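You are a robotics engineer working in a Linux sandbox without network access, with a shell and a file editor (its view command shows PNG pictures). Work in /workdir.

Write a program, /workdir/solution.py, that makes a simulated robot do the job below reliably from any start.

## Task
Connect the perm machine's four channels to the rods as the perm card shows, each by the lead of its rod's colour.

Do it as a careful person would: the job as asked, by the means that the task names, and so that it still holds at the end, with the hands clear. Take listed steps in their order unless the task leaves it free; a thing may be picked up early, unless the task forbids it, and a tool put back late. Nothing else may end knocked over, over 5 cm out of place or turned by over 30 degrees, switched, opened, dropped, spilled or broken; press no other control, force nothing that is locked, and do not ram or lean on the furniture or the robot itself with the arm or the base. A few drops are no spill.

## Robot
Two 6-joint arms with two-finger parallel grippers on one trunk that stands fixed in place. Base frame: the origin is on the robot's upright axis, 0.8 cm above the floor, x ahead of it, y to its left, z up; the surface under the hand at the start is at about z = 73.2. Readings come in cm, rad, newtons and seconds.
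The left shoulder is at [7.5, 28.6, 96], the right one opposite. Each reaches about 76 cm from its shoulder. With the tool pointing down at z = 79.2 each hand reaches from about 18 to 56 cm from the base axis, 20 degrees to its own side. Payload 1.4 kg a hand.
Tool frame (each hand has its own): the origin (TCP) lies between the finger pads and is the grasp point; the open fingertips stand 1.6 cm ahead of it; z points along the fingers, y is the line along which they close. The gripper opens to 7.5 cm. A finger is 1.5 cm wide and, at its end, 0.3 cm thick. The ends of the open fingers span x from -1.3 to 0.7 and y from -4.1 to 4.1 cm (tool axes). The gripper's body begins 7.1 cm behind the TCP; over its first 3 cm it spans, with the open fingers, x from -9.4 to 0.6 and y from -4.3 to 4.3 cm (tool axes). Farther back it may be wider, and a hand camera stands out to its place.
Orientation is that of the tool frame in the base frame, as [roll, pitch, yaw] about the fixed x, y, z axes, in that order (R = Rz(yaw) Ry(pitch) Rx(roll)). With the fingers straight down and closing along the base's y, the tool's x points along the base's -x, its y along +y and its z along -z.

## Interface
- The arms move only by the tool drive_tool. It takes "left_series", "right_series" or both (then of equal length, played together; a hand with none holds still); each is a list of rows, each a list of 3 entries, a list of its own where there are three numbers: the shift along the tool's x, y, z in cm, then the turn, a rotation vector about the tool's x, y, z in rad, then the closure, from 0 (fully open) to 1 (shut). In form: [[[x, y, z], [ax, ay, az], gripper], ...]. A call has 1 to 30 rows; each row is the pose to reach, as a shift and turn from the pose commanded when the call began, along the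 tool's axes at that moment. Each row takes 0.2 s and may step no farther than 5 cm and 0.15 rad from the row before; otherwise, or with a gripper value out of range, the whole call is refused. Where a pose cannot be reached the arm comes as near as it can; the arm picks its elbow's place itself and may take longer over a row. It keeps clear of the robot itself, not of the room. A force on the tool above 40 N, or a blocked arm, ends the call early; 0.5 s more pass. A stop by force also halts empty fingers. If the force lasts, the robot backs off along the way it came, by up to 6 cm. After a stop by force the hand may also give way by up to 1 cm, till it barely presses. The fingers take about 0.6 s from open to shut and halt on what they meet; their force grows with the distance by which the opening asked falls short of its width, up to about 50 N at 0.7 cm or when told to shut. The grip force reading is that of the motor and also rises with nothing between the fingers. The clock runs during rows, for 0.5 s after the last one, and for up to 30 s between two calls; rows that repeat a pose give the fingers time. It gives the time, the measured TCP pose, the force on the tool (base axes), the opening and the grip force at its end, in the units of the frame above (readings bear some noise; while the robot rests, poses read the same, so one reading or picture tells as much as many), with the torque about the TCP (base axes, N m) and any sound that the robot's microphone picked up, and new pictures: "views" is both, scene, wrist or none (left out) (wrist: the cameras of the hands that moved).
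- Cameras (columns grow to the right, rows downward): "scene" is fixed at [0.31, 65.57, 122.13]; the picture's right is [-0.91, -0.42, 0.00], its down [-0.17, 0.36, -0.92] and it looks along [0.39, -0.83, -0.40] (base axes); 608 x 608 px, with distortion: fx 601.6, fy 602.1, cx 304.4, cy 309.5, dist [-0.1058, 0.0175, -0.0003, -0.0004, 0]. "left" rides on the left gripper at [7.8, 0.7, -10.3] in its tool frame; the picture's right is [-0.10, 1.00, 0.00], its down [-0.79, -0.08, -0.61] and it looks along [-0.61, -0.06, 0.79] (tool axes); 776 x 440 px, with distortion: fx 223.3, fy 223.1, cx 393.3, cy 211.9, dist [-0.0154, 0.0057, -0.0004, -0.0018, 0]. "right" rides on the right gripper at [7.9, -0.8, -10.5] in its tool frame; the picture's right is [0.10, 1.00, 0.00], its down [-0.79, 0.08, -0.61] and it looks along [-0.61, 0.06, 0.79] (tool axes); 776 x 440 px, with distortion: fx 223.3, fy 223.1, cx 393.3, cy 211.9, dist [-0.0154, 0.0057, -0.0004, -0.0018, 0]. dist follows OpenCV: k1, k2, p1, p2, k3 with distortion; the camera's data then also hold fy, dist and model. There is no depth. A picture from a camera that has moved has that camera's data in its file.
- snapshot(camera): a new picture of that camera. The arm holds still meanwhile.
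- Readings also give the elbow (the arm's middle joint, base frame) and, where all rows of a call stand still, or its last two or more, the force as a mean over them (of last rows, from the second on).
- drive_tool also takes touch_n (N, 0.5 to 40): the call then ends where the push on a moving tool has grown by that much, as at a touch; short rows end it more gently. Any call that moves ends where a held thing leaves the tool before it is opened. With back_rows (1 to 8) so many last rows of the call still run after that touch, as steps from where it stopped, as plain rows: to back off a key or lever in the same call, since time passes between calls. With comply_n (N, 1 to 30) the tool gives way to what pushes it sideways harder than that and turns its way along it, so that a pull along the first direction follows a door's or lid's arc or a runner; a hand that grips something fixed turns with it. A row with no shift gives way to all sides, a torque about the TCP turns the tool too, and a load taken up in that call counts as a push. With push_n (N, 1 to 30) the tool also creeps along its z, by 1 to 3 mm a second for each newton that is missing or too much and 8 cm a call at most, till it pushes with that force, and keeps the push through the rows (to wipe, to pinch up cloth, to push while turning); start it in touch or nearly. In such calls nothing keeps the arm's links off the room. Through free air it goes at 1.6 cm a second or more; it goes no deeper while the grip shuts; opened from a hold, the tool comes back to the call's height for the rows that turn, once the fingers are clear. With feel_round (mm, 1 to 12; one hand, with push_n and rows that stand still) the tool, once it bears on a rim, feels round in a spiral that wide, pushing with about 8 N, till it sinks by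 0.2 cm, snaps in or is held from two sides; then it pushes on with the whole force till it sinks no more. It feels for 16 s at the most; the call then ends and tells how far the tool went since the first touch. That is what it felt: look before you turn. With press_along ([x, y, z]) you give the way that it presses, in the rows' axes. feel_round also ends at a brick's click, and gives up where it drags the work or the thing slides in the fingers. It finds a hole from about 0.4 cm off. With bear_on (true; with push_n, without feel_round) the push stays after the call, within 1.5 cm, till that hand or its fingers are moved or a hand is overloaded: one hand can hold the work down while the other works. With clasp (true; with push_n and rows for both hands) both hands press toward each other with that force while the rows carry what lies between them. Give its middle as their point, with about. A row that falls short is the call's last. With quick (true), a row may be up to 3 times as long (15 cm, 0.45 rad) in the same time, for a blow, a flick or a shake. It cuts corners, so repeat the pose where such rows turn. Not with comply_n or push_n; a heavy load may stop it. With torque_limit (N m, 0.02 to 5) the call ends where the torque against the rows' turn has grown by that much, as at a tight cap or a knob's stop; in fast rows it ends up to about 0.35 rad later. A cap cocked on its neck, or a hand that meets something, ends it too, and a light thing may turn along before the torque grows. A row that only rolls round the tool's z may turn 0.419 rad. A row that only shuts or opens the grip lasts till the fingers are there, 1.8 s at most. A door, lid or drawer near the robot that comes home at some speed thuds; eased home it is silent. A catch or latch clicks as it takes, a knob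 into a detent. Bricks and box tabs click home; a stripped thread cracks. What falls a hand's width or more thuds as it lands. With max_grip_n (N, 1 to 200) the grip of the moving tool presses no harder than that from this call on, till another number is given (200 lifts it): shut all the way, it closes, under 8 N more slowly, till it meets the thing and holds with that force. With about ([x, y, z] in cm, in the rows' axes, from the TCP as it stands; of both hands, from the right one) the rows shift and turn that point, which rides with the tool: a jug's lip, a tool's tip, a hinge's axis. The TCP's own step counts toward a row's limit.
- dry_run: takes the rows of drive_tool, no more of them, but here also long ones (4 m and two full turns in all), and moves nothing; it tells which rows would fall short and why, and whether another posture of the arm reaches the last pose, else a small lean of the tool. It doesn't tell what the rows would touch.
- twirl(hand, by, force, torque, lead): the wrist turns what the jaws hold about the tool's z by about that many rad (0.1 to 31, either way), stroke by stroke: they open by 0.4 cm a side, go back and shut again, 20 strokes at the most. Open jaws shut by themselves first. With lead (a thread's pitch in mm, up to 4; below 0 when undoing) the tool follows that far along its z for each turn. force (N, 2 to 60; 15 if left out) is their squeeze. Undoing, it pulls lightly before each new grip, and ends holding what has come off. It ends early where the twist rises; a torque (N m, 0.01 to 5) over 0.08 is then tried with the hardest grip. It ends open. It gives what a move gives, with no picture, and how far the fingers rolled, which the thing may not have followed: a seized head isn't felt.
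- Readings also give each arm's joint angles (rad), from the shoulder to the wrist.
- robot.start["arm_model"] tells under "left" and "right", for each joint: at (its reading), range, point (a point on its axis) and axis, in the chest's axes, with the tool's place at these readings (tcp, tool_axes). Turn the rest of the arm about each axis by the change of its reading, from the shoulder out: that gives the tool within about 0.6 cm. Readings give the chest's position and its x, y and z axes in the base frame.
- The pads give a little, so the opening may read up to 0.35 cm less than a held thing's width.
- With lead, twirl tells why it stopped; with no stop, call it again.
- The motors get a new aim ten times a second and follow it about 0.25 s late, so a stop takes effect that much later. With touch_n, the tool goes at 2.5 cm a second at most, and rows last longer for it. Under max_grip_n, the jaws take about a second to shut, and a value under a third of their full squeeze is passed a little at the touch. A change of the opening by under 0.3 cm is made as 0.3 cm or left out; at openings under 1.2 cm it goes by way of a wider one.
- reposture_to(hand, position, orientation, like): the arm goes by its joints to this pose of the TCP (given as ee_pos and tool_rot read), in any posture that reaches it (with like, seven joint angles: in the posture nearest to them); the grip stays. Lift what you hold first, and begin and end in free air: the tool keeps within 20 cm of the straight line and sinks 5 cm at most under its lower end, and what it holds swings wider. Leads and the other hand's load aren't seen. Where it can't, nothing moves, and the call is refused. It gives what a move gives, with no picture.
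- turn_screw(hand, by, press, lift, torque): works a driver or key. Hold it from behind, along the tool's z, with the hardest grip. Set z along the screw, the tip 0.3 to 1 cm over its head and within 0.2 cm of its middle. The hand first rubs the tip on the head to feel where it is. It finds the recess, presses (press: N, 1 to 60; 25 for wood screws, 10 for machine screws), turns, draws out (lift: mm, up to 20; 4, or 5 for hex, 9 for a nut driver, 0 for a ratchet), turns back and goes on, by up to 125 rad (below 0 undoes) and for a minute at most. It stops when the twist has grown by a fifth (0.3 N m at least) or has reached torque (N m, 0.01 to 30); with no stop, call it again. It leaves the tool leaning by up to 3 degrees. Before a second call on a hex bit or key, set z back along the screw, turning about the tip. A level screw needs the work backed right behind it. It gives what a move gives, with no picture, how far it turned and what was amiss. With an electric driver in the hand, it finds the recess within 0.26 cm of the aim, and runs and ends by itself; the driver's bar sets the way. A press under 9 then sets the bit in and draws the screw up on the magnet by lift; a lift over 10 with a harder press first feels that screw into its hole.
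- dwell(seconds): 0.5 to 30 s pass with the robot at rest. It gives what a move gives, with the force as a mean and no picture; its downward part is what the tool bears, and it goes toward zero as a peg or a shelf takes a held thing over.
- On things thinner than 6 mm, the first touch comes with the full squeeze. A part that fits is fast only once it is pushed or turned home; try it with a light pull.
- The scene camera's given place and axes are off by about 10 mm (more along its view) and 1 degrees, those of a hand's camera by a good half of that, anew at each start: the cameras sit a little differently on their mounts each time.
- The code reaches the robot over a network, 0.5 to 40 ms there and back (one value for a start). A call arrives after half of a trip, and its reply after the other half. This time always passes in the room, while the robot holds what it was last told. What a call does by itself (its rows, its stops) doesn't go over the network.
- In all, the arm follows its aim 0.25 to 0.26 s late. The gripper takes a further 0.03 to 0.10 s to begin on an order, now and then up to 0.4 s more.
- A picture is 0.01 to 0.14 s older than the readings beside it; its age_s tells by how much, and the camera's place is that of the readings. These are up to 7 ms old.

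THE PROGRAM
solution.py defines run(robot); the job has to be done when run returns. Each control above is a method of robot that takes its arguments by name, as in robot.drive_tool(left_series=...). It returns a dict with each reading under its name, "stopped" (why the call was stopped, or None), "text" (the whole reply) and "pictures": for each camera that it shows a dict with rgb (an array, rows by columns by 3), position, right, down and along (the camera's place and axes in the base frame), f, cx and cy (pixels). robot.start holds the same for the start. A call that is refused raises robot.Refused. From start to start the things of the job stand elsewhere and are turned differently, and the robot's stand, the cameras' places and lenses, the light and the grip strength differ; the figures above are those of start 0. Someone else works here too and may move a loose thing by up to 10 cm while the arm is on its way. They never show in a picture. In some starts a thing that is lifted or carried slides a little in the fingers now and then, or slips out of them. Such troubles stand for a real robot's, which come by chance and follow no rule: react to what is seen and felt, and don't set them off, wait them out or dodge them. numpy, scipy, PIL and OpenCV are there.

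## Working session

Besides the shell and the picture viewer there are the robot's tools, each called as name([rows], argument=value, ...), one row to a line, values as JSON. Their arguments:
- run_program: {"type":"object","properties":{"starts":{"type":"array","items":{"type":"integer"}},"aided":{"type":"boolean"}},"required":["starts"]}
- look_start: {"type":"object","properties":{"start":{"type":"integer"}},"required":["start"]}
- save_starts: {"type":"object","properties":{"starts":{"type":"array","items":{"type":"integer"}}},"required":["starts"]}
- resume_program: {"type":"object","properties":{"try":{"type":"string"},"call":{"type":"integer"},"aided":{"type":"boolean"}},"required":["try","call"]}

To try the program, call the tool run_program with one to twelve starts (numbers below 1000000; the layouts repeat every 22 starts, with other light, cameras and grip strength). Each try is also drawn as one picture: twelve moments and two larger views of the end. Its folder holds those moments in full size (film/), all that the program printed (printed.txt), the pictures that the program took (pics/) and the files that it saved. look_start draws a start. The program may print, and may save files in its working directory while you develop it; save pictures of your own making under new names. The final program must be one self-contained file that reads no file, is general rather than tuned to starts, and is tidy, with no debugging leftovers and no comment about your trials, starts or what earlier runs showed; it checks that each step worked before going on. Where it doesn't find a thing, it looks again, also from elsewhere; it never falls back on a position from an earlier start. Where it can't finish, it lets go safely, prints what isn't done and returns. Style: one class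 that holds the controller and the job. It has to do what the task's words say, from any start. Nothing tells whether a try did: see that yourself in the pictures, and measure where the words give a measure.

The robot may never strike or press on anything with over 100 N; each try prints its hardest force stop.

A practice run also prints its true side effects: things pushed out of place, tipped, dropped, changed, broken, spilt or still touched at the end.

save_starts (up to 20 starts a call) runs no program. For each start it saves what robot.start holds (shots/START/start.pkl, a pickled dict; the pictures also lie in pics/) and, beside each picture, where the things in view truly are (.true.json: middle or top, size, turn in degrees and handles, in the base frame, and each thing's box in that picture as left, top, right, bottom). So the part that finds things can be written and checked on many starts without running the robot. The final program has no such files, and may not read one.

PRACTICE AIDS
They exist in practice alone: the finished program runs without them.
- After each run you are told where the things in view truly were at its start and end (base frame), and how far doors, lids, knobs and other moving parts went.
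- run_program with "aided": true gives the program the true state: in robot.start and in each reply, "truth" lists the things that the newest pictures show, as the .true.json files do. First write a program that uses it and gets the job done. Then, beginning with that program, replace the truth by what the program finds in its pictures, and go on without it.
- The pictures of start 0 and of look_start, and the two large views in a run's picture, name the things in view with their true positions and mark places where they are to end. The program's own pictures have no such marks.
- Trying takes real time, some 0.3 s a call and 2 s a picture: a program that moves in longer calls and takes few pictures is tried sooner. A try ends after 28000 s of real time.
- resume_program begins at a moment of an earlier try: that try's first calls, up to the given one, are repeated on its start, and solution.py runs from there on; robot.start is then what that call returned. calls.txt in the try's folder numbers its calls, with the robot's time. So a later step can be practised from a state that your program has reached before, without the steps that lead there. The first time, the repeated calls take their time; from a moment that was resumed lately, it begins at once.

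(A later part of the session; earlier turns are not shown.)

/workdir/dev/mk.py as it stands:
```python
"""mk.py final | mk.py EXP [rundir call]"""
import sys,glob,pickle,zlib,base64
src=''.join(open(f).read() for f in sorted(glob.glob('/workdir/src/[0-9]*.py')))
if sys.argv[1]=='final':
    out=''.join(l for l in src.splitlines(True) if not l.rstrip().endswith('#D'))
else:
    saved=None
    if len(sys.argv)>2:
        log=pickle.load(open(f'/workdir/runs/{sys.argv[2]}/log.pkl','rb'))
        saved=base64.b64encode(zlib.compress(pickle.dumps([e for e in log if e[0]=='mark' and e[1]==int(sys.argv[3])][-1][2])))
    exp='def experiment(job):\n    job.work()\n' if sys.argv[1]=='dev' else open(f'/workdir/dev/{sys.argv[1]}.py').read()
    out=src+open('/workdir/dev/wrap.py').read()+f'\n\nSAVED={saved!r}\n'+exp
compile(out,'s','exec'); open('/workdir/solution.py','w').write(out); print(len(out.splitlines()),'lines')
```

resume_program(try="047_start484", call=292)

```text
start 484: the program ran to its end; ended at 852 s after 178 calls; force stops 0; side effects: none; picture: runs/052_start484/film.png
truly, at the start (base frame, cm): red lead middle [31.9, -18.0, 74.9]; red plug middle [28.3, 5.0, 75.3], turned -171.0 degrees; red plug middle [35.2, -41.0, 75.3], turned -171.0 degrees; blue lead middle [33.8, -3.5, 74.9]; blue plug middle [30.8, 19.6, 75.3], turned -173.0 degrees; blue plug middle [36.6, -26.6, 75.3], turned -173.0 degrees; yellow lead middle [45.5, -21.0, 74.9]; yellow plug middle [38.6, 1.2, 75.3], turned -163.0 degrees; yellow plug middle [52.3, -43.3, 75.3], turned -163.0 degrees; green lead middle [40.8, -8.8, 74.9]; green plug middle [37.8, 14.3, 75.3], turned -173.0 degrees; green plug middle [43.4, -32.0, 75.3], turned -173.0 degrees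; perm rod holder middle [54.0, -22.1, 78.0], turned -85.0 degrees; perm machine middle [52.7, 3.3, 80.4], turned -81.0 degrees
truly, at the end (base frame, cm): red lead middle [36.4, -11.4, 76.7]; red plug middle [47.4, -3.9, 78.8], turned 94.0 degrees; red plug middle [48.6, -20.1, 78.8], turned -86.0 degrees; blue lead middle [40.4, -8.4, 76.8]; blue plug middle [46.4, 10.4, 78.8], turned 95.0 degrees; blue plug middle [48.9, -24.8, 78.8], turned -87.0 degrees; yellow lead middle [42.6, -14.5, 78.3]; yellow plug middle [47.1, 0.8, 78.8], turned 95.0 degrees; yellow plug middle [49.3, -29.6, 78.8], turned 90.0 degrees; green lead middle [41.5, -10.4, 78.0]; green plug middle [46.8, 5.6, 78.8], turned 95.0 degrees; green plug middle [48.2, -15.3, 78.8], turned -85.0 degrees
Done: the four channels are connected to the rods as the card shows.
seated 8 steps 4 ssssssss [1.33 1.29 1.31 1.27 1.27 1.21 1.37 1.36]
```

```bash
cd /workdir; grep -E "STEP|NOTE|TROUBLE|width|finger place" runs/052_start484/notes.txt | cut -c1-200 | head -50; cd dev; python mk.py final; cd ..; awk 'length>120' solution.py | wc -l; grep -nE "#D|note\(|mark\(|pickle|open\(" solution.py; python -m pyflakes solution.py 2>&1 | head; cp solution.py dev/final_v9.py
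```

```text
[c231 p-1 537s] NOTE relax [-1.6  -0.86  0.87  0.14 -0.2  -1.03]
[c232 p-1 538s] NOTE relax [ 0.98  0.15  0.66 -1.44  0.24  0.85]
[c240 p2 553s] STEP ('yellow', 'left', (20, True, 0, 0)) ('holder', 3) 2.45 [ 36.94 -10.23  74.91] (array([36.  , 11.79, 74.87]), 80)
[c242 p3 559s] finger place 0.37 -0.40
[c254 p5 576s] width 1.32 49.80
[c257 p6 584s] NOTE haul [-0.99  1.39  0.  ] [1.0, -3.1, 3.8]
[c269 p9 611s] STEP ('yellow', 'right', (45, False, 0, 0)) ('holder', 3) 0.57 [36.69 10.77 74.85] None
[c273 p10 626s] finger place 0.00 0
[c282 p11 638s] width 1.30 50.00
[c320 p26 700s] STEP ('red', 'right', (45, False, 0, 0)) ('machine', 3) 0.42 [26.56  7.79 74.88] None
[c322 p27 706s] finger place 0.00 0
[c329 p28 716s] width 1.30 49.60
[c360 p40 767s] STEP ('blue', 'right', (45, False, 0, 0)) ('machine', 0) 0.79 [31.15 10.48 74.87] None
[c362 p41 773s] finger place 0.00 0
[c369 p42 784s] width 1.30 50.30
1928 lines
0
python3.13: No module named pyflakes
```

```bash
cd /workdir; cat src/20_filter.py src/30_pictures.py
```

```text
    # ------------------------------------------------------------------ the filter

    def assume(self, name, values, spread):
        slot = SLOTS[name]
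        self.state[slot] = values
        self.covariance[slot] = 0
        self.covariance[:, slot] = 0
        self.loosen(name, spread)

    def loosen(self, name, spread):
        self.covariance[SLOTS[name], SLOTS[name]] += np.diag(np.square(spread))

    def assume_pose(self, name, pose, spread):
        origin = pose[0] - (0 if name == "held" else self.state[TABLE] * UP)
        self.assume(name, np.r_[origin, Rotation.from_matrix(pose[1]).as_euler("ZYX")], spread)

    def pose(self, name, state=None):
        """A thing's pose in the base frame; that of the held plug in the hand frame."""
        state = self.state if state is None else state
        values = state[SLOTS[name]]
        return values[:3] + (0 if name == "held" else state[TABLE] * UP), axes_of(*values[3:])

    def camera(self, shot, frame=None, state=None):
        """The pose of a shot's camera in a thing's frame, the hand's, or the base frame."""
        state = self.state if state is None else state
        mount = state[SLOTS["mount", shot.hand]]
        pose = compose(self.arms[shot.hand].camera, (mount[:3], turn(mount[3:])))
        if frame not in ("hand", "held"):
            pose = compose(self.links(shot.hand, shot.angles + self.joint_error(shot.hand, state))[0], pose)
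        return pose if frame in (None, "hand") else compose(invert(self.pose(frame, state)), pose)

    def sensitivity(self, shot, frame, state):
        """How the camera shifts and turns in that frame with each entry of the state."""
        origin, axes = self.camera(shot, frame, state)
        slopes = np.zeros((6, len(state)))
        names = [("mount", shot.hand)] + [frame] * (frame != "hand")
        if frame not in ("hand", "held"):
            names.append(("offset", shot.hand))
        for i in np.r_[(TABLE, *(SLOTS[name] for name in names))]:
            moved = self.camera(shot, frame, state + 1e-5 * (np.arange(len(state)) == i))
            spin = moved[1] @ axes.T
            slopes[:, i] = np.r_[moved[0] - origin, spin[2, 1], spin[0, 2], spin[1, 0]] / 1e-5
        slopes[:, SLOTS["play", shot.hand]] = slopes[:, SLOTS["offset", shot.hand]]
        return slopes

    def correct(self, shot, frame, state, points, normals, offsets, weights):
        """One Kalman step on how far model points lie off in the picture, along their normals."""
        camera = self.camera(shot, frame, state)
        here = self.project(shot, camera, points)
        pull = np.stack([((self.project(shot, camera, points + 1e-3 * way) - here) * normals).sum(1) / 1e-3
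                         for way in np.eye(3)], 1)
        rows = -np.c_[pull, np.cross(points - camera[0], pull)]
        slopes = self.sensitivity(shot, frame, state)
        information = rows.T @ (rows * weights[:, None]) @ slopes
        spread = self.covariance @ slopes.T
        gain = spread @ np.linalg.inv(np.eye(6) + information @ spread)
        covariance = self.covariance - gain @ information @ self.covariance
        change = gain @ (rows.T @ (weights * offsets) + information @ (state - self.state))
        moved = slopes @ change
        surprise = moved @ np.linalg.solve(slopes @ spread + 1e-10 * np.eye(6), moved)
        return self.state + change, (covariance + covariance.T) / 2, surprise

    def explain(self, shot, frame, points, pixels):
        """The likeliest state that puts points of a thing near these pixels."""
        guess = self.state
        for _ in range(4):
            miss = pixels - self.project(shot, self.camera(shot, frame, guess), points)
            guess = self.correct(shot, frame, guess, np.repeat(points, 2, 0), np.tile(np.eye(2), (len(points), 1)),
                                 miss.ravel(), np.full(miss.size, .3))[0]
        return guess

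    def fit(self, shot, frame, state=None, radii=(5, 4, 3, 2, 2)):
        """Fit a thing's outlines to a shot's edges; nothing is kept until the fit is accepted."""
        state = self.state if state is None else state
        result = SimpleNamespace(match=0., surprise=0., count=0)
        for radius in radii:
            camera = self.camera(shot, frame, state)
            points, normals, tones, noise = self.outlines(shot, frame, state)
            if len(points) < 12:
                return SimpleNamespace(match=0., surprise=0., count=0)
            offsets, found = self.find_edges(shot, self.project(shot, camera, points), normals, tones, radius)
            weights = found / (1 + (offsets / (.45 * radius)) ** 2) ** 2 / noise ** 2
            state, covariance, surprise = self.correct(shot, frame, state, points, normals, offsets, weights)
            hits = found & (abs(offsets) < np.maximum(1, 1.3 * noise))
            result = SimpleNamespace(state=state, covariance=covariance, surprise=surprise, count=len(points),
                                     match=np.average(hits, weights=noise ** -2))
        return result

    def accept(self, result, match=.65, surprise=40):
        if result.match < match or result.surprise > surprise:
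            return False
        self.state, self.covariance = result.state, result.covariance
        return True

    # ------------------------------------------------------------------ pictures

    def look(self, hand):
        """A new picture, white-balanced on the grey gripper."""
        picture = self.robot.snapshot(camera=hand)["pictures"][hand]
        motors = self.motors(hand)
        shot = SimpleNamespace(
            hand=hand, angles=motors + self.droop(hand, motors), opening=self.opening(hand),
            rgb=np.asarray(picture["rgb"], np.float32), holding=self.holding == hand, backdrop=None,
            focal=np.array([picture["f"], picture.get("fy", picture["f"])]),
            centre=np.array([picture["cx"], picture["cy"]]), dist=np.array(picture.get("dist", np.zeros(5))))
        housing = lattice([-.6], np.linspace(-2.5, 2.5, 30), np.linspace(6.5, 8, 10))
        grey = self.arms[hand].grey
        grey += sample(shot.rgb, self.project(shot, self.camera(shot, "hand"), housing)).mean(0)
        shot.rgb = shot.rgb * np.clip(grey.mean() / grey, .75, 1.35).astype(np.float32)
        shot.smooth = cv2.GaussianBlur(shot.rgb, (0, 0), 1.2)
        shot.masks = self.colour_masks(cv2.GaussianBlur(shot.rgb, (0, 0), .6))
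        return shot

    @staticmethod
    def project(shot, camera, points):
        seen = (points - camera[0]) @ camera[1]
        depth = np.maximum(seen[..., 2], .3)
        x, y = seen[..., 0] / depth, seen[..., 1] / depth
        k1, k2, p1, p2, k3 = shot.dist
        square = np.minimum(x * x + y * y, 6)
        gain = 1 + square * (k1 + square * (k2 + square * k3)) + np.clip(2 * (p1 * y + p2 * x), -.1, .1)
        return np.stack([x * gain + p2 * square, y * gain + p1 * square], -1) * shot.focal + shot.centre

    @staticmethod
    def colour_masks(rgb):
        hue, strength, value = np.moveaxis(cv2.cvtColor(rgb, cv2.COLOR_RGB2HSV), -1, 0)
        masks = {"red": (strength > .52) & ((hue < 14) | (hue > 335)),
                 "yellow": (strength > .58) & (hue > 30) & (hue < 66),
                 "green": (strength > .33) & (hue > 85) & (hue < 165),
                 "blue": (strength > .42) & (hue > 200) & (hue < 245)}
        return {colour: np.float32(mask & (value > 28)) for colour, mask in masks.items()}

    def clear_view(self, shot, frame=None, state=None, units=False):
        """Where the view of a thing isn't blocked by the hand, by plugs or by the units."""
        solids = []
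        if frame != "hand":
            camera, half = self.camera(shot, "hand", state), shot.opening / 2
            wide = max(4.5, half + 2.3)
            solids += [(camera, lattice((-.7, 1.2), (-wide, wide), (5.2, 6))),
                       (camera, lattice((0, 6), (-4.5, 4.5), (6, 12)))]
            if frame != "held":
                finger = np.vstack([FINGER_EDGE, [(7, 0, 5.4), (-.6, 0, 5.4), (-.6, 0, 1)]]) + [0, half, 0]
                solids += [(camera, finger[part] * [1, side, 1]) for side in (1, -1)
                           for part in ([0, 1, 2, 6, 7, 8, 9], [2, 3, 4, 5, 6, 9])]
        if frame not in ("hand", "plug", "held"):
            cameras = [self.camera(shot, "held", state)] * shot.holding
            cameras += [compose(invert(self.seat(index)), self.camera(shot, unit, state))
                        for unit, index in self.seated]
            solids += [(camera, part) for camera in cameras for part in (PLUG_BODY, PLUG_BOOT)]
        if units:
            solids += [(self.camera(shot, unit, state), self.unit_box(unit)) for unit in self.known]
        clear = np.ones(shot.rgb.shape[:2], np.uint8)
        for camera, points in solids:
            points = points[(points - camera[0]) @ camera[1][:, 2] > .5]
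            if len(points) > 2:
                cv2.fillConvexPoly(clear, cv2.convexHull(np.int32(self.project(shot, camera, points).round())), 0)
        return cv2.erode(clear, np.ones((5, 5), np.uint8)).astype(np.float32)

    @staticmethod
    def seat(index, gap=0.):
        """The pose, in its unit, of a plug that lacks `gap` of being home."""
        return SOCKETS[index] - [PLUG_HALF[0] + gap, 0, 0], np.eye(3)

    @staticmethod
    def unit_box(unit):
        return lattice((0, UNIT_DEPTH), (-UNIT_WIDTH / 2, UNIT_WIDTH / 2), (0, UNIT_HEIGHT[unit]))

    def solids(self, shot, frame, camera):
        """A thing's parts as (points, tone inside, error of an edge in pixels, test for edges that count).

        Glossy faces lose their colour at a grazing angle, so of a part seen end on only the near end counts.
        """
        def end_on(point):
            return (point - camera[0])[0] > .9 * norm(point - camera[0])

        if frame == "machine":
            return ([(disc(socket, RING_RADIUS), TONES["light"], .6, None) for socket in SOCKETS]
                    + [(lattice([0], *panel), TONES["dark"], .8, None) for panel in (BAND, DISPLAY)])
        if frame == "holder":
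            return [(CAP + socket, TONES[colour], 1., (lambda x, y, z: x < .2) if end_on(socket) else None)
                    for socket, colour in zip(SOCKETS, self.rods)]
        tone, contrast = TONES[self.colour], np.subtract(TONES[self.colour], TONES["dark"])
        body = PLUG_BODY @ axes_of(0, 0, np.pi / 4 * (frame == "held" and shot.opening > EDGEWISE))
        if camera[0][0] > -.7 * norm(camera[0]):
            return [(body, tone, .9, None)]
        reach = -.9 if end_on(0) else 2
        parts = [(body, tone, .9, lambda x, y, z: (x < reach) & ((z > -.4) | (abs(y) > .4))),
                 (PLUG_BOOT[:32], -contrast, .9, lambda x, y, z: z > -.1)]
        if frame == "held" and end_on(0):
            parts.append((CORD_START, contrast, .45, lambda x, y, z: z > .12))
            if shot.backdrop:
                tone = TONES["light"] if shot.backdrop == "holder" else tone
                parts.append((body, tone, .55, lambda x, y, z: (x > 0) & (z > .5) & (abs(y) < .45)))
        return parts

    def shapes(self, shot, frame, camera):
        """The same, with each part's points cut down to the corners of its outline."""
        if frame == "hand":
            edge = FINGER_EDGE + [0, shot.opening / 2, 0]
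            return [(corners, TONES["dark"], 1.2, None) for corners in (edge[::-1], edge * [1, -1, 1])]
        shapes = []
        for points, *rest in self.solids(shot, frame, camera):
            rim = cv2.convexHull(np.float32(self.project(shot, camera, points)), returnPoints=False).ravel()
            shapes.append((points[np.r_[rim, rim[0]]], *rest))
        return shapes

    def outlines(self, shot, frame, state):
        """The visible points of those outlines, with their outward normals, tones and errors."""
        camera = self.camera(shot, frame, state)
        rows = []
        for corners, tone, noise, counts in self.shapes(shot, frame, camera):
            run = np.r_[0, np.cumsum(norm(np.diff(self.project(shot, camera, corners), axis=0)))]
            stops = np.linspace(1, run[-1] - 1, int(np.clip(run[-1] / 2, 16, 150)))
            before, points, after = (np.stack([np.interp(stops + step, run, c) for c in corners.T], 1)
                                     for step in (-.7, 0, .7))
            along = self.project(shot, camera, after) - self.project(shot, camera, before)
            normals = along[:, ::-1] * [1, -1] / (norm(along)[:, None] + 1e-9)
            part = np.c_[points, normals, np.tile([*tone, noise], (len(points), 1))]
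            rows.append(part[counts(*points.T)] if counts else part)
        rows = np.vstack(rows)
        pixels = self.project(shot, camera, rows[:, :3])
        visible = sample(self.clear_view(shot, frame, state), pixels) > .99
        for colour in COLOURS:
            if frame == "machine" or frame == "plug" and colour != self.colour:
                visible &= sample(shot.masks[colour], pixels - rows[:, 3:5]) < .3
        rows = rows[visible]
        return rows[:, :3], rows[:, 3:5], rows[:, 5:8], rows[:, 8]

    @staticmethod
    def find_edges(shot, pixels, normals, tones, radius):
        """How far along each normal the tone drops most steeply, and whether it drops at all."""
        steps = np.arange(-radius - 2, radius + 2.1, .5)
        profiles = sample(shot.rgb, pixels[:, None] + steps[:, None] * normals[:, None])
        drops = -2 * ndimage.gaussian_filter1d((profiles * tones[:, None]).sum(2), 1.6, order=1, mode="nearest")
        peaks = (drops == ndimage.maximum_filter1d(drops, 3)) & (abs(steps) <= radius + .5)
        scores = peaks * drops * np.exp(-.5 * (steps / radius) ** 2)
        best = np.clip(scores.argmax(1), 1, len(steps) - 2)
        before, top, after = (drops[np.arange(len(best)), best + step] for step in (-1, 0, 1))
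        offsets = steps[best] + .25 * (before - after) / np.minimum(before - 2 * top + after, -1e-6)
        found = (scores.max(1) > 0) & (top > max(2., .2 * np.median(top)))
        return np.where(found, offsets, 0), found

    def best_shift(self, shot, frame, shifts, gap=2.5):
        """The shift of a thing, in its own frame, that puts its outlines on the most contrast, and its score."""
        points, normals, tones, _ = self.outlines(shot, frame, self.state)
        if len(points) < 8:
            return np.zeros(3), 0.
        few = slice(None, None, len(points) // 60 + 1)
        pixels = self.project(shot, self.camera(shot, frame), points[few] + shifts[:, None])
        step = sample(shot.smooth, pixels - gap * normals[few]) - sample(shot.smooth, pixels + gap * normals[few])
        scores = np.tanh((step * tones[few]).sum(2) / 50).mean(1)
        return shifts[scores.argmax()], scores.max()

    def calibrate_mount(self, shot):
        """Find how the camera sits on the hand from the open fingers."""
        lens = self.arms[shot.hand].camera[1]
        across = np.arange(-1.6, 1.61, .2)
        shift = self.best_shift(shot, "hand", lattice(across, across, np.arange(-3, 3.1, .3)) @ lens.T, 3)[0]
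        guess = self.state.copy()
        guess[SLOTS["mount", shot.hand]][:3] -= shift @ lens
        return self.accept(self.fit(shot, "hand", guess), .8)

    # ------------------------------------------------------------------ machine, holder and card

    @staticmethod
    def front_pattern(unit, scale):
        """What a unit's front looks like, and the unit's points at the pattern's corners."""
        top = 11.45 if unit == "machine" else 6.65
        y, z = np.meshgrid(np.arange(10.3, -10.31, -1 / scale), np.arange(top, 1.05, -1 / scale))
        aside = abs(y[..., None] - SOCKETS[:, 1]).min(-1)
        radius = np.hypot(aside, z - SOCKETS[0, 2])
        pattern = 1. * (radius < CAP_RADIUS)
        if unit == "machine":
            pattern = np.ones_like(y)
            for (ys, zs), shade in ((BAND, .45), (DISPLAY, .15), (((0, 9.8), (7.75, 10.95)), .8)):
                pattern[(y > ys[0]) & (y < ys[1]) & (z > zs[0]) & (z < zs[1])] = shade
            pattern[(aside < .4) & (z > 4.85) & (z < 6.35)] = .7
            pattern[radius < RING_RADIUS] = .9
        corners = lattice([0], y[0, [0, -1]], z[[0, -1], 0])
        return cv2.GaussianBlur(pattern.astype(np.float32), (0, 0), .6), corners

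    def search_unit(self, shot, unit):
        """Find a unit anywhere before the robot by the pattern of its front."""
        scale = 2.5
        pattern, corners = self.front_pattern(unit, scale)
        image = shot.rgb.mean(2) / 128 if unit == "machine" else sum(shot.masks.values())
        image = cv2.GaussianBlur(image, (0, 0), 1)
        camera = self.camera(shot)
        y, z = np.meshgrid(np.arange(42, -42, -1 / scale), np.arange(19, -8, -1 / scale))
        spots = np.int32(lattice((0, pattern.shape[1] - 1), (0, pattern.shape[0] - 1)))
        grain = np.float32(np.indices(y.shape).sum(0) % 2 * .1)  # keeps blank areas from correlating
        hits = []
        for distance, yaw, roll in lattice(15 * 1.06 ** np.arange(22), np.arange(-2, 3) * .24, np.arange(-2, 3) * .06):
            middle = np.array([camera[0][0] + distance, camera[0][1], self.state[TABLE]])
            plane = place((middle, axes_of(yaw, 0, roll)), np.stack([0 * y, y, z], -1))
            scores = cv2.matchTemplate(sample(image, self.project(shot, camera, plane)) + grain, pattern,
                                       cv2.TM_CCOEFF_NORMED)
            row, column = np.unravel_index(scores.argmax(), scores.shape)
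            hits.append((scores[row, column], yaw, plane[row + spots[:, 1], column + spots[:, 0]]))
        saved = self.state.copy(), self.covariance.copy(), self.rods
        for _, yaw, spanned in sorted(hits, key=lambda hit: -hit[0])[:6]:
            self.assume(unit, [*spanned.mean(0)[:2], .02, yaw, 0, 0], [8, 8, .1, .3, .012, .01])
            guess = self.explain(shot, unit, corners, self.project(shot, camera, spanned))
            if unit == "holder" and saved[2] is None:
                caps = self.project(shot, self.camera(shot, unit, guess), np.array([disc(s, 1) for s in SOCKETS]))
                shares = np.array([sample(shot.masks[colour], caps).mean(1) for colour in COLOURS])
                self.rods = [COLOURS[i] for i in shares.argmax(0)]
                if len(set(self.rods)) < 4:
                    continue
            result = self.fit(shot, unit, guess, WIDE_SEARCH)
            if result.count > 60 and self.accept(result, .75):
                self.known.add(unit)
                return True
        self.state, self.covariance, self.rods = saved
        return False

    def track_unit(self, shot, unit):
        """Refine a unit's pose, if it shows where it is thought to be or near there."""
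        if unit not in self.known:
            return False
        result = self.fit(shot, unit)
        if result.count < 40:
            return False
        if self.accept(result, .8):
            return True
        across = np.arange(-4.2, 4.3, .3)
        shift = self.best_shift(shot, unit, lattice(np.arange(-3, 3.1), across, across))[0]
        corners = self.front_pattern(unit, 1)[1]
        guess = self.explain(shot, unit, corners, self.project(shot, self.camera(shot, unit), corners + shift))
        result = self.fit(shot, unit, guess, WIDE_SEARCH)
        return result.count >= 40 and self.accept(result, .68)
```

run_program(starts=[495,496,497,498,499,500,501,502,503,504,505])

```text
start 495: the program ran to its end; ended at 729 s after 407 calls; force stops 0; side effects: none; picture: runs/053_start495/film.png
truly, at the start (base frame, cm): red lead middle [33.4, 7.8, 73.8]; red plug middle [33.6, 31.0, 74.2], turned 179.0 degrees; red plug middle [33.0, -15.5, 74.2], turned 179.0 degrees; blue lead middle [40.7, 3.7, 73.8]; blue plug middle [43.2, 26.8, 74.2], turned 174.0 degrees; blue plug middle [38.0, -19.5, 74.2], turned 174.0 degrees; yellow lead middle [49.2, -8.9, 73.8]; yellow plug middle [44.4, 13.9, 74.2], turned -169.0 degrees; yellow plug middle [53.7, -31.7, 74.2], turned -169.0 degrees; green lead middle [47.7, 11.4, 73.8]; green plug middle [44.5, 34.5, 74.2], turned -172.0 degrees; green plug middle [50.7, -11.7, 74.2], turned -172.0 degrees; perm rod holder middle [59.6, -12.2, 76.9], turned -89.0 degrees; perm machine middle [58.4, 10.7, 79.4], turned -90.0 degrees
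truly, at the end (base frame, cm): red lead middle [39.8, -2.9, 75.5]; red plug middle [51.3, 4.1, 77.7], turned 87.0 degrees; red plug middle [52.5, -9.9, 77.7], turned -89.0 degrees; blue lead middle [43.6, 1.9, 76.1]; blue plug middle [51.8, 18.4, 77.7], turned 88.0 degrees; blue plug middle [52.5, -14.6, 77.7], turned -90.0 degrees; yellow lead middle [42.0, -5.5, 75.4]; yellow plug middle [51.5, 8.9, 77.7], turned 87.0 degrees; yellow plug middle [52.6, -19.4, 77.8], turned -90.0 degrees; green lead middle [40.7, 5.8, 75.3]; green plug middle [51.7, 13.7, 77.7], turned 87.0 degrees; green plug middle [52.4, -5.1, 77.7], turned -89.0 degrees
Done: the four channels are connected to the rods as the card shows.

start 496: the program ran to its end; ended at 886 s after 461 calls; force stops 0; side effects: none; picture: runs/053_start496/film.png
truly, at the start (base frame, cm): red lead middle [29.0, -10.6, 74.4]; red plug middle [30.8, 12.6, 74.8], turned 175.0 degrees; red plug middle [27.0, -33.8, 74.8], turned 175.0 degrees; blue lead middle [32.4, -2.2, 74.4]; blue plug middle [34.5, 21.0, 74.8], turned 175.0 degrees; blue plug middle [30.2, -25.4, 74.8], turned 175.0 degrees; yellow lead middle [37.4, -9.8, 74.4]; yellow plug middle [37.6, 13.5, 74.8], turned 179.0 degrees; yellow plug middle [37.0, -33.1, 74.8], turned 179.0 degrees; green lead middle [40.5, -12.0, 74.4]; green plug middle [40.6, 11.3, 74.8], turned 180.0 degrees; green plug middle [40.2, -35.3, 74.8], turned 180.0 degrees; perm rod holder middle [52.3, -26.9, 77.5], turned -93.0 degrees; perm machine middle [53.1, -1.5, 80.0], turned -95.0 degrees; perm card middle [72.7, -23.5, 87.4], turned -94.0 degrees
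truly, at the end (base frame, cm): red lead middle [33.6, -15.8, 76.1]; red plug middle [45.2, -8.0, 78.3], turned 84.0 degrees; red plug middle [45.8, -24.4, 78.3], turned -92.0 degrees; blue lead middle [39.1, -11.1, 76.2]; blue plug middle [46.6, 6.3, 78.3], turned 85.0 degrees; blue plug middle [45.6, -29.2, 78.3], turned -93.0 degrees; yellow lead middle [37.6, -16.4, 76.2]; yellow plug middle [45.7, -3.2, 78.3], turned 84.0 degrees; yellow plug middle [45.4, -34.0, 78.3], turned -46.0 degrees; green lead middle [35.1, -10.8, 76.0]; green plug middle [46.1, 1.5, 78.3], turned 85.0 degrees; green plug middle [46.0, -19.6, 78.3], turned -92.0 degrees; perm rod holder middle [52.9, -27.1, 77.5], turned -92.0 degrees
Done: the four channels are connected to the rods as the card shows.

start 497: the program ran to its end; ended at 772 s after 424 calls; force stops 0; side effects: none; picture: runs/053_start497/film.png
truly, at the start (base frame, cm): red lead middle [37.3, -12.5, 73.9]; red plug middle [40.5, 10.5, 74.3], turned 172.0 degrees; red plug middle [33.8, -35.6, 74.3], turned 172.0 degrees; blue lead middle [43.4, -12.0, 73.9]; blue plug middle [46.8, 11.0, 74.3], turned 171.0 degrees; blue plug middle [39.8, -35.0, 74.3], turned 171.0 degrees; yellow lead middle [52.9, -29.3, 73.9]; yellow plug middle [49.1, -6.4, 74.4], turned -170.0 degrees; yellow plug middle [56.6, -52.3, 74.3], turned -170.0 degrees; green lead middle [49.3, -17.3, 73.9]; green plug middle [52.4, 5.8, 74.3], turned 172.0 degrees; green plug middle [45.9, -40.3, 74.3], turned 172.0 degrees; perm rod holder middle [59.2, -30.9, 77.1], turned -101.0 degrees; perm machine middle [62.0, -6.4, 79.5], turned -94.0 degrees
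truly, at the end (base frame, cm): red lead middle [42.1, -20.0, 75.7]; red plug middle [54.9, -13.5, 77.8], turned 88.0 degrees; red plug middle [53.4, -28.4, 77.8], turned -96.0 degrees; blue lead middle [45.8, -15.6, 76.4]; blue plug middle [55.4, 0.9, 77.8], turned 88.0 degrees; blue plug middle [53.0, -33.2, 77.8], turned -96.0 degrees; yellow lead middle [44.0, -22.4, 75.5]; yellow plug middle [55.0, -8.7, 77.8], turned 88.0 degrees; yellow plug middle [52.5, -38.0, 77.8], turned -96.0 degrees; green lead middle [43.2, -14.3, 75.4]; green plug middle [55.2, -3.9, 77.8], turned 88.0 degrees; green plug middle [54.0, -23.7, 77.8], turned -96.0 degrees
Done: the four channels are connected to the rods as the card shows.

start 498: the program ran to its end; ended at 611 s after 347 calls; force stops 0; side effects: none; picture: runs/053_start498/film.png
truly, at the start (base frame, cm): red lead middle [33.5, -13.7, 74.1]; red plug middle [31.4, 9.5, 74.5], turned -175.0 degrees; red plug middle [35.4, -37.0, 74.5], turned -175.0 degrees; blue lead middle [39.1, -1.5, 74.1]; blue plug middle [38.6, 21.8, 74.5], turned -179.0 degrees; blue plug middle [39.6, -24.8, 74.5], turned -179.0 degrees; yellow lead middle [46.6, -14.6, 74.2]; yellow plug middle [40.4, 7.9, 74.5], turned -170.0 degrees; yellow plug middle [52.4, -37.1, 74.5], turned -164.0 degrees; green lead middle [42.8, -0.9, 74.1]; green plug middle [44.1, 22.0, 74.5], turned -176.0 degrees; green plug middle [43.7, -23.7, 74.5], turned -162.0 degrees; perm machine middle [57.6, 4.5, 79.6], turned -84.0 degrees; perm rod holder middle [60.7, -18.3, 77.1], turned -85.0 degrees
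truly, at the end (base frame, cm): red lead middle [41.0, -9.0, 75.7]; red plug middle [52.1, -3.9, 78.0], turned 98.0 degrees; red plug middle [53.5, -16.6, 78.0], turned -84.0 degrees; blue lead middle [42.6, -6.7, 76.5]; blue plug middle [49.9, 10.3, 78.0], turned 99.0 degrees; blue plug middle [53.8, -21.4, 78.0], turned -85.0 degrees; yellow lead middle [42.6, -14.1, 75.7]; yellow plug middle [51.4, 0.9, 78.0], turned 99.0 degrees; yellow plug middle [54.4, -26.1, 78.0], turned -85.0 degrees; green lead middle [40.1, -5.1, 75.9]; green plug middle [50.6, 5.6, 78.0], turned 98.0 degrees; green plug middle [53.0, -11.8, 78.0], turned -84.0 degrees
Done: the four channels are connected to the rods as the card shows.

start 499: the program ran to its end; ended at 739 s after 411 calls; force stops 0; side effects: none; picture: runs/053_start499/film.png
truly, at the start (base frame, cm): red lead middle [32.4, -12.0, 74.8]; red plug middle [33.4, 11.3, 75.2], turned 177.0 degrees; red plug middle [31.2, -35.2, 75.2], turned 177.0 degrees; blue lead middle [35.5, -6.1, 74.9]; blue plug middle [41.2, 16.1, 75.2], turned 162.0 degrees; blue plug middle [35.9, -28.8, 75.2], turned -166.0 degrees; yellow lead middle [39.3, -13.2, 74.8]; yellow plug middle [41.9, 9.3, 75.2], turned -173.0 degrees; yellow plug middle [37.8, -36.1, 75.2], turned -174.0 degrees; green lead middle [38.3, 1.9, 74.9]; green plug middle [34.5, 24.8, 75.2], turned -172.0 degrees; green plug middle [42.6, -20.8, 75.2], turned -176.0 degrees; perm rod holder middle [53.8, -26.2, 77.8], turned -89.0 degrees; perm machine middle [54.7, -2.7, 80.3], turned -89.0 degrees
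truly, at the end (base frame, cm): red lead middle [36.8, -15.2, 76.6]; red plug middle [49.1, -9.5, 78.7], turned 88.0 degrees; red plug middle [48.8, -23.3, 78.7], turned -92.0 degrees; blue lead middle [40.5, -11.3, 76.9]; blue plug middle [49.7, 4.8, 78.7], turned 88.0 degrees; blue plug middle [48.6, -28.1, 78.7], turned -92.0 degrees; yellow lead middle [38.8, -18.0, 76.3]; yellow plug middle [49.2, -4.8, 78.7], turned 88.0 degrees; yellow plug middle [48.5, -32.9, 78.7], turned -92.0 degrees; green lead middle [38.6, -11.7, 77.1]; green plug middle [49.5, 0.1, 78.7], turned 74.0 degrees; green plug middle [48.9, -18.5, 78.7], turned -91.0 degrees; perm rod holder middle [55.9, -25.9, 77.8], turned -92.0 degrees
The green lead: the plug has to be taken again in a clear place.
Done: the four channels are connected to the rods as the card shows.

start 500: the program ran to its end; ended at 756 s after 423 calls; force stops 0; side effects: none; picture: runs/053_start500/film.png
truly, at the start (base frame, cm): red lead middle [31.2, -26.0, 74.5]; red plug middle [30.8, -2.7, 74.9], turned -179.0 degrees; red plug middle [31.4, -49.3, 74.9], turned -179.0 degrees; blue lead middle [30.2, -3.9, 74.5]; blue plug middle [32.8, 19.3, 74.9], turned 173.0 degrees; blue plug middle [27.4, -27.0, 74.9], turned 173.0 degrees; yellow lead middle [43.4, -23.5, 74.6]; yellow plug middle [39.8, -0.5, 74.9], turned -172.0 degrees; yellow plug middle [44.7, -46.7, 74.9], turned 180.0 degrees; green lead middle [42.8, -10.3, 74.5]; green plug middle [44.2, 12.8, 74.9], turned -178.0 degrees; green plug middle [39.3, -33.3, 74.9], turned 169.0 degrees; perm rod holder middle [52.0, -29.9, 77.6], turned -93.0 degrees; perm machine middle [54.8, -5.1, 80.1], turned -93.0 degrees
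truly, at the end (base frame, cm): red lead middle [35.0, -18.3, 76.1]; red plug middle [47.2, -11.8, 78.4], turned 86.0 degrees; red plug middle [47.0, -26.6, 78.4], turned -96.0 degrees; blue lead middle [38.8, -13.8, 77.3]; blue plug middle [48.1, 2.5, 78.4], turned 87.0 degrees; blue plug middle [46.5, -31.4, 78.4], turned -97.0 degrees; yellow lead middle [36.9, -20.9, 76.1]; yellow plug middle [47.5, -7.1, 78.4], turned 87.0 degrees; yellow plug middle [45.9, -36.2, 78.4], turned -96.0 degrees; green lead middle [36.0, -11.3, 76.1]; green plug middle [47.8, -2.3, 78.4], turned 87.0 degrees; green plug middle [47.5, -21.9, 78.4], turned -96.0 degrees; perm rod holder middle [53.9, -29.8, 77.6], turned -96.0 degrees
The green lead: the plug has to be taken again in a clear place.
Done: the four channels are connected to the rods as the card shows.

start 501: the program ran to its end; ended at 915 s after 483 calls; force stops 0; side effects: none; picture: runs/053_start501/film.png
truly, at the start (base frame, cm): red lead middle [38.8, -17.6, 74.3]; red plug middle [36.0, 5.5, 74.7], turned -173.0 degrees; red plug middle [41.3, -40.8, 74.7], turned -173.0 degrees; blue lead middle [41.5, 4.5, 74.3]; blue plug middle [39.7, 27.8, 74.7], turned -176.0 degrees; blue plug middle [41.2, -18.7, 74.7], turned 174.0 degrees; yellow lead middle [44.4, -8.4, 74.3]; yellow plug middle [45.2, 14.9, 74.7], turned 178.0 degrees; yellow plug middle [43.3, -31.6, 74.7], turned 178.0 degrees; green lead middle [49.2, -7.1, 74.3]; green plug middle [48.9, 16.2, 74.7], turned -179.0 degrees; green plug middle [49.3, -30.4, 74.7], turned -179.0 degrees; perm rod holder middle [59.9, -21.8, 77.3], turned -90.0 degrees; perm machine middle [60.4, 3.8, 79.8], turned -91.0 degrees
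truly, at the end (base frame, cm): red lead middle [42.1, -11.5, 76.1]; red plug middle [53.1, -3.2, 78.2], turned 89.0 degrees; red plug middle [55.0, -19.9, 78.2], turned -89.0 degrees; blue lead middle [47.0, -6.8, 77.2]; blue plug middle [53.3, 11.1, 78.2], turned 90.0 degrees; blue plug middle [55.2, -24.7, 78.2], turned -89.0 degrees; yellow lead middle [45.1, -13.9, 75.9]; yellow plug middle [53.2, 1.5, 78.2], turned 89.0 degrees; yellow plug middle [55.3, -29.5, 78.2], turned -89.0 degrees; green lead middle [44.4, -7.7, 76.2]; green plug middle [53.3, 6.3, 78.2], turned 53.0 degrees; green plug middle [54.9, -15.1, 78.2], turned -88.0 degrees
The green lead: the plug didn't get to its place.
Done: the four channels are connected to the rods as the card shows.

start 502: the program ran to its end; ended at 724 s after 394 calls; force stops 0; side effects: none; picture: runs/053_start502/film.png
truly, at the start (base frame, cm): red lead middle [30.7, -4.5, 74.5]; red plug middle [32.3, 18.7, 74.9], turned 176.0 degrees; red plug middle [28.9, -27.8, 74.9], turned 176.0 degrees; blue lead middle [35.2, 10.7, 74.5]; blue plug middle [36.6, 33.9, 74.9], turned 176.0 degrees; blue plug middle [33.6, -12.6, 74.9], turned 176.0 degrees; yellow lead middle [40.2, -3.9, 74.5]; yellow plug middle [38.8, 17.0, 74.9], turned 150.0 degrees; yellow plug middle [45.6, -25.0, 74.9], turned 173.0 degrees; green lead middle [42.1, 1.1, 74.5]; green plug middle [42.1, 24.4, 74.9], turned 179.0 degrees; green plug middle [41.7, -22.2, 74.9], turned 180.0 degrees; perm machine middle [54.4, 14.1, 80.0], turned -92.0 degrees; perm rod holder middle [52.8, -9.7, 77.5], turned -86.0 degrees
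truly, at the end (base frame, cm): red lead middle [35.7, 0.0, 76.3]; red plug middle [47.9, 6.8, 78.4], turned 90.0 degrees; red plug middle [47.8, -6.7, 78.4], turned -90.0 degrees; blue lead middle [38.9, 4.8, 76.7]; blue plug middle [47.8, 21.2, 78.4], turned 90.0 degrees; blue plug middle [47.8, -11.4, 78.4], turned -90.0 degrees; yellow lead middle [37.7, -2.3, 76.1]; yellow plug middle [47.9, 11.6, 78.4], turned 90.0 degrees; yellow plug middle [47.8, -16.3, 78.4], turned -90.0 degrees; green lead middle [36.2, 7.0, 76.1]; green plug middle [47.9, 16.4, 78.4], turned 90.0 degrees; green plug middle [47.8, -1.9, 78.4], turned -90.0 degrees
Done: the four channels are connected to the rods as the card shows.

start 503: the program ran to its end; ended at 783 s after 421 calls; force stops 0; side effects: none; picture: runs/053_start503/film.png
truly, at the start (base frame, cm): red lead middle [33.0, -4.4, 73.8]; red plug middle [32.4, 18.9, 74.2], turned -179.0 degrees; red plug middle [33.3, -27.7, 74.2], turned -179.0 degrees; blue lead middle [40.8, 8.8, 73.8]; blue plug middle [48.8, 29.6, 74.2], turned 167.0 degrees; blue plug middle [38.9, -12.3, 74.2], turned -155.0 degrees; yellow lead middle [42.3, -2.9, 73.8]; yellow plug middle [41.6, 20.3, 74.2], turned 179.0 degrees; yellow plug middle [43.9, -26.0, 74.2], turned -178.0 degrees; green lead middle [45.2, 10.4, 73.9]; green plug middle [42.6, 33.5, 74.2], turned 178.0 degrees; green plug middle [47.0, -12.6, 74.2], turned 176.0 degrees; perm machine middle [55.2, 12.2, 79.3], turned -80.0 degrees; perm rod holder middle [56.0, -12.9, 76.8], turned -87.0 degrees
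truly, at the end (base frame, cm): red lead middle [38.1, -4.5, 75.5]; red plug middle [49.3, 3.9, 77.7], turned 100.0 degrees; red plug middle [51.0, -10.9, 77.7], turned -87.0 degrees; blue lead middle [40.5, 0.3, 76.5]; blue plug middle [46.9, 18.1, 77.7], turned 100.0 degrees; blue plug middle [51.2, -15.7, 77.7], turned -88.0 degrees; yellow lead middle [39.9, -7.1, 75.6]; yellow plug middle [48.5, 8.6, 77.7], turned 100.0 degrees; yellow plug middle [51.3, -20.5, 77.7], turned -87.0 degrees; green lead middle [37.7, 2.3, 75.2]; green plug middle [47.7, 13.4, 77.7], turned 100.0 degrees; green plug middle [50.7, -6.1, 77.7], turned -87.0 degrees
The blue lead: something is in the hand's way.
Done: the four channels are connected to the rods as the card shows.

start 504: the program ran to its end; ended at 733 s after 412 calls; force stops 0; side effects: none; picture: runs/053_start504/film.png
truly, at the start (base frame, cm): red lead middle [31.1, -22.0, 74.6]; red plug middle [27.7, 1.0, 75.0], turned -172.0 degrees; red plug middle [34.3, -45.1, 75.0], turned -172.0 degrees; blue lead middle [38.2, -0.9, 74.7]; blue plug middle [40.5, 22.2, 75.0], turned 171.0 degrees; blue plug middle [34.0, -23.6, 75.0], turned 163.0 degrees; yellow lead middle [37.9, -15.4, 74.7]; yellow plug middle [36.0, 7.7, 75.0], turned 179.0 degrees; yellow plug middle [37.2, -38.3, 75.0], turned 168.0 degrees; green lead middle [44.5, -16.6, 74.6]; green plug middle [40.7, 6.4, 75.0], turned -172.0 degrees; green plug middle [48.1, -39.6, 75.0], turned -171.0 degrees; perm rod holder middle [53.8, -22.7, 77.7], turned -86.0 degrees; perm machine middle [51.9, 1.6, 80.2], turned -93.0 degrees
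truly, at the end (base frame, cm): red lead middle [33.6, -13.3, 76.4]; red plug middle [44.2, -5.2, 78.5], turned 86.0 degrees; red plug middle [47.0, -20.4, 78.5], turned -87.0 degrees; blue lead middle [38.4, -8.1, 77.2]; blue plug middle [45.1, 9.2, 78.5], turned 87.0 degrees; blue plug middle [47.3, -25.2, 78.5], turned -87.0 degrees; yellow lead middle [36.8, -15.0, 76.2]; yellow plug middle [44.5, -0.4, 78.5], turned 87.0 degrees; yellow plug middle [47.6, -30.0, 78.5], turned -87.0 degrees; green lead middle [36.5, -9.4, 76.4]; green plug middle [44.8, 4.4, 78.5], turned 63.0 degrees; green plug middle [46.8, -15.6, 78.5], turned -86.0 degrees
Done: the four channels are connected to the rods as the card shows.

start 505: the program ran to its end; ended at 962 s after 532 calls; force stops 0; side effects: none; picture: runs/053_start505/film.png
truly, at the start (base frame, cm): red lead middle [39.1, 1.7, 75.1]; red plug middle [41.5, 24.8, 75.5], turned 174.0 degrees; red plug middle [36.0, -21.4, 75.5], turned 171.0 degrees; blue lead middle [39.2, -11.6, 75.1]; blue plug middle [39.0, 11.0, 75.5], turned -164.0 degrees; blue plug middle [36.7, -34.6, 75.5], turned 177.0 degrees; yellow lead middle [42.8, -8.8, 75.1]; yellow plug middle [43.7, 14.4, 75.5], turned 177.0 degrees; yellow plug middle [41.6, -32.1, 75.5], turned 177.0 degrees; green lead middle [55.1, -3.3, 75.1]; green plug middle [62.5, 18.8, 75.6], turned 161.0 degrees; green plug middle [47.4, -25.3, 75.5], turned 162.0 degrees; perm rod holder middle [58.9, -21.9, 78.2], turned -96.0 degrees; perm machine middle [58.7, 2.1, 80.8], turned -97.0 degrees
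truly, at the end (base frame, cm): red lead middle [42.1, -8.3, 76.7]; red plug middle [51.4, -4.8, 79.1], turned 86.0 degrees; red plug middle [52.1, -18.9, 79.0], turned -96.0 degrees; blue lead middle [43.3, -6.5, 77.5]; blue plug middle [52.5, 9.5, 79.0], turned 86.0 degrees; blue plug middle [51.6, -23.7, 79.0], turned -96.0 degrees; yellow lead middle [42.5, -11.9, 76.9]; yellow plug middle [51.8, 0.0, 79.0], turned 85.0 degrees; yellow plug middle [51.1, -28.5, 79.1], turned -96.0 degrees; green lead middle [41.3, -5.4, 76.6]; green plug middle [52.1, 4.7, 79.0], turned -168.0 degrees; green plug middle [52.5, -14.1, 79.0], turned -160.0 degrees
Done: the four channels are connected to the rods as the card shows.
```

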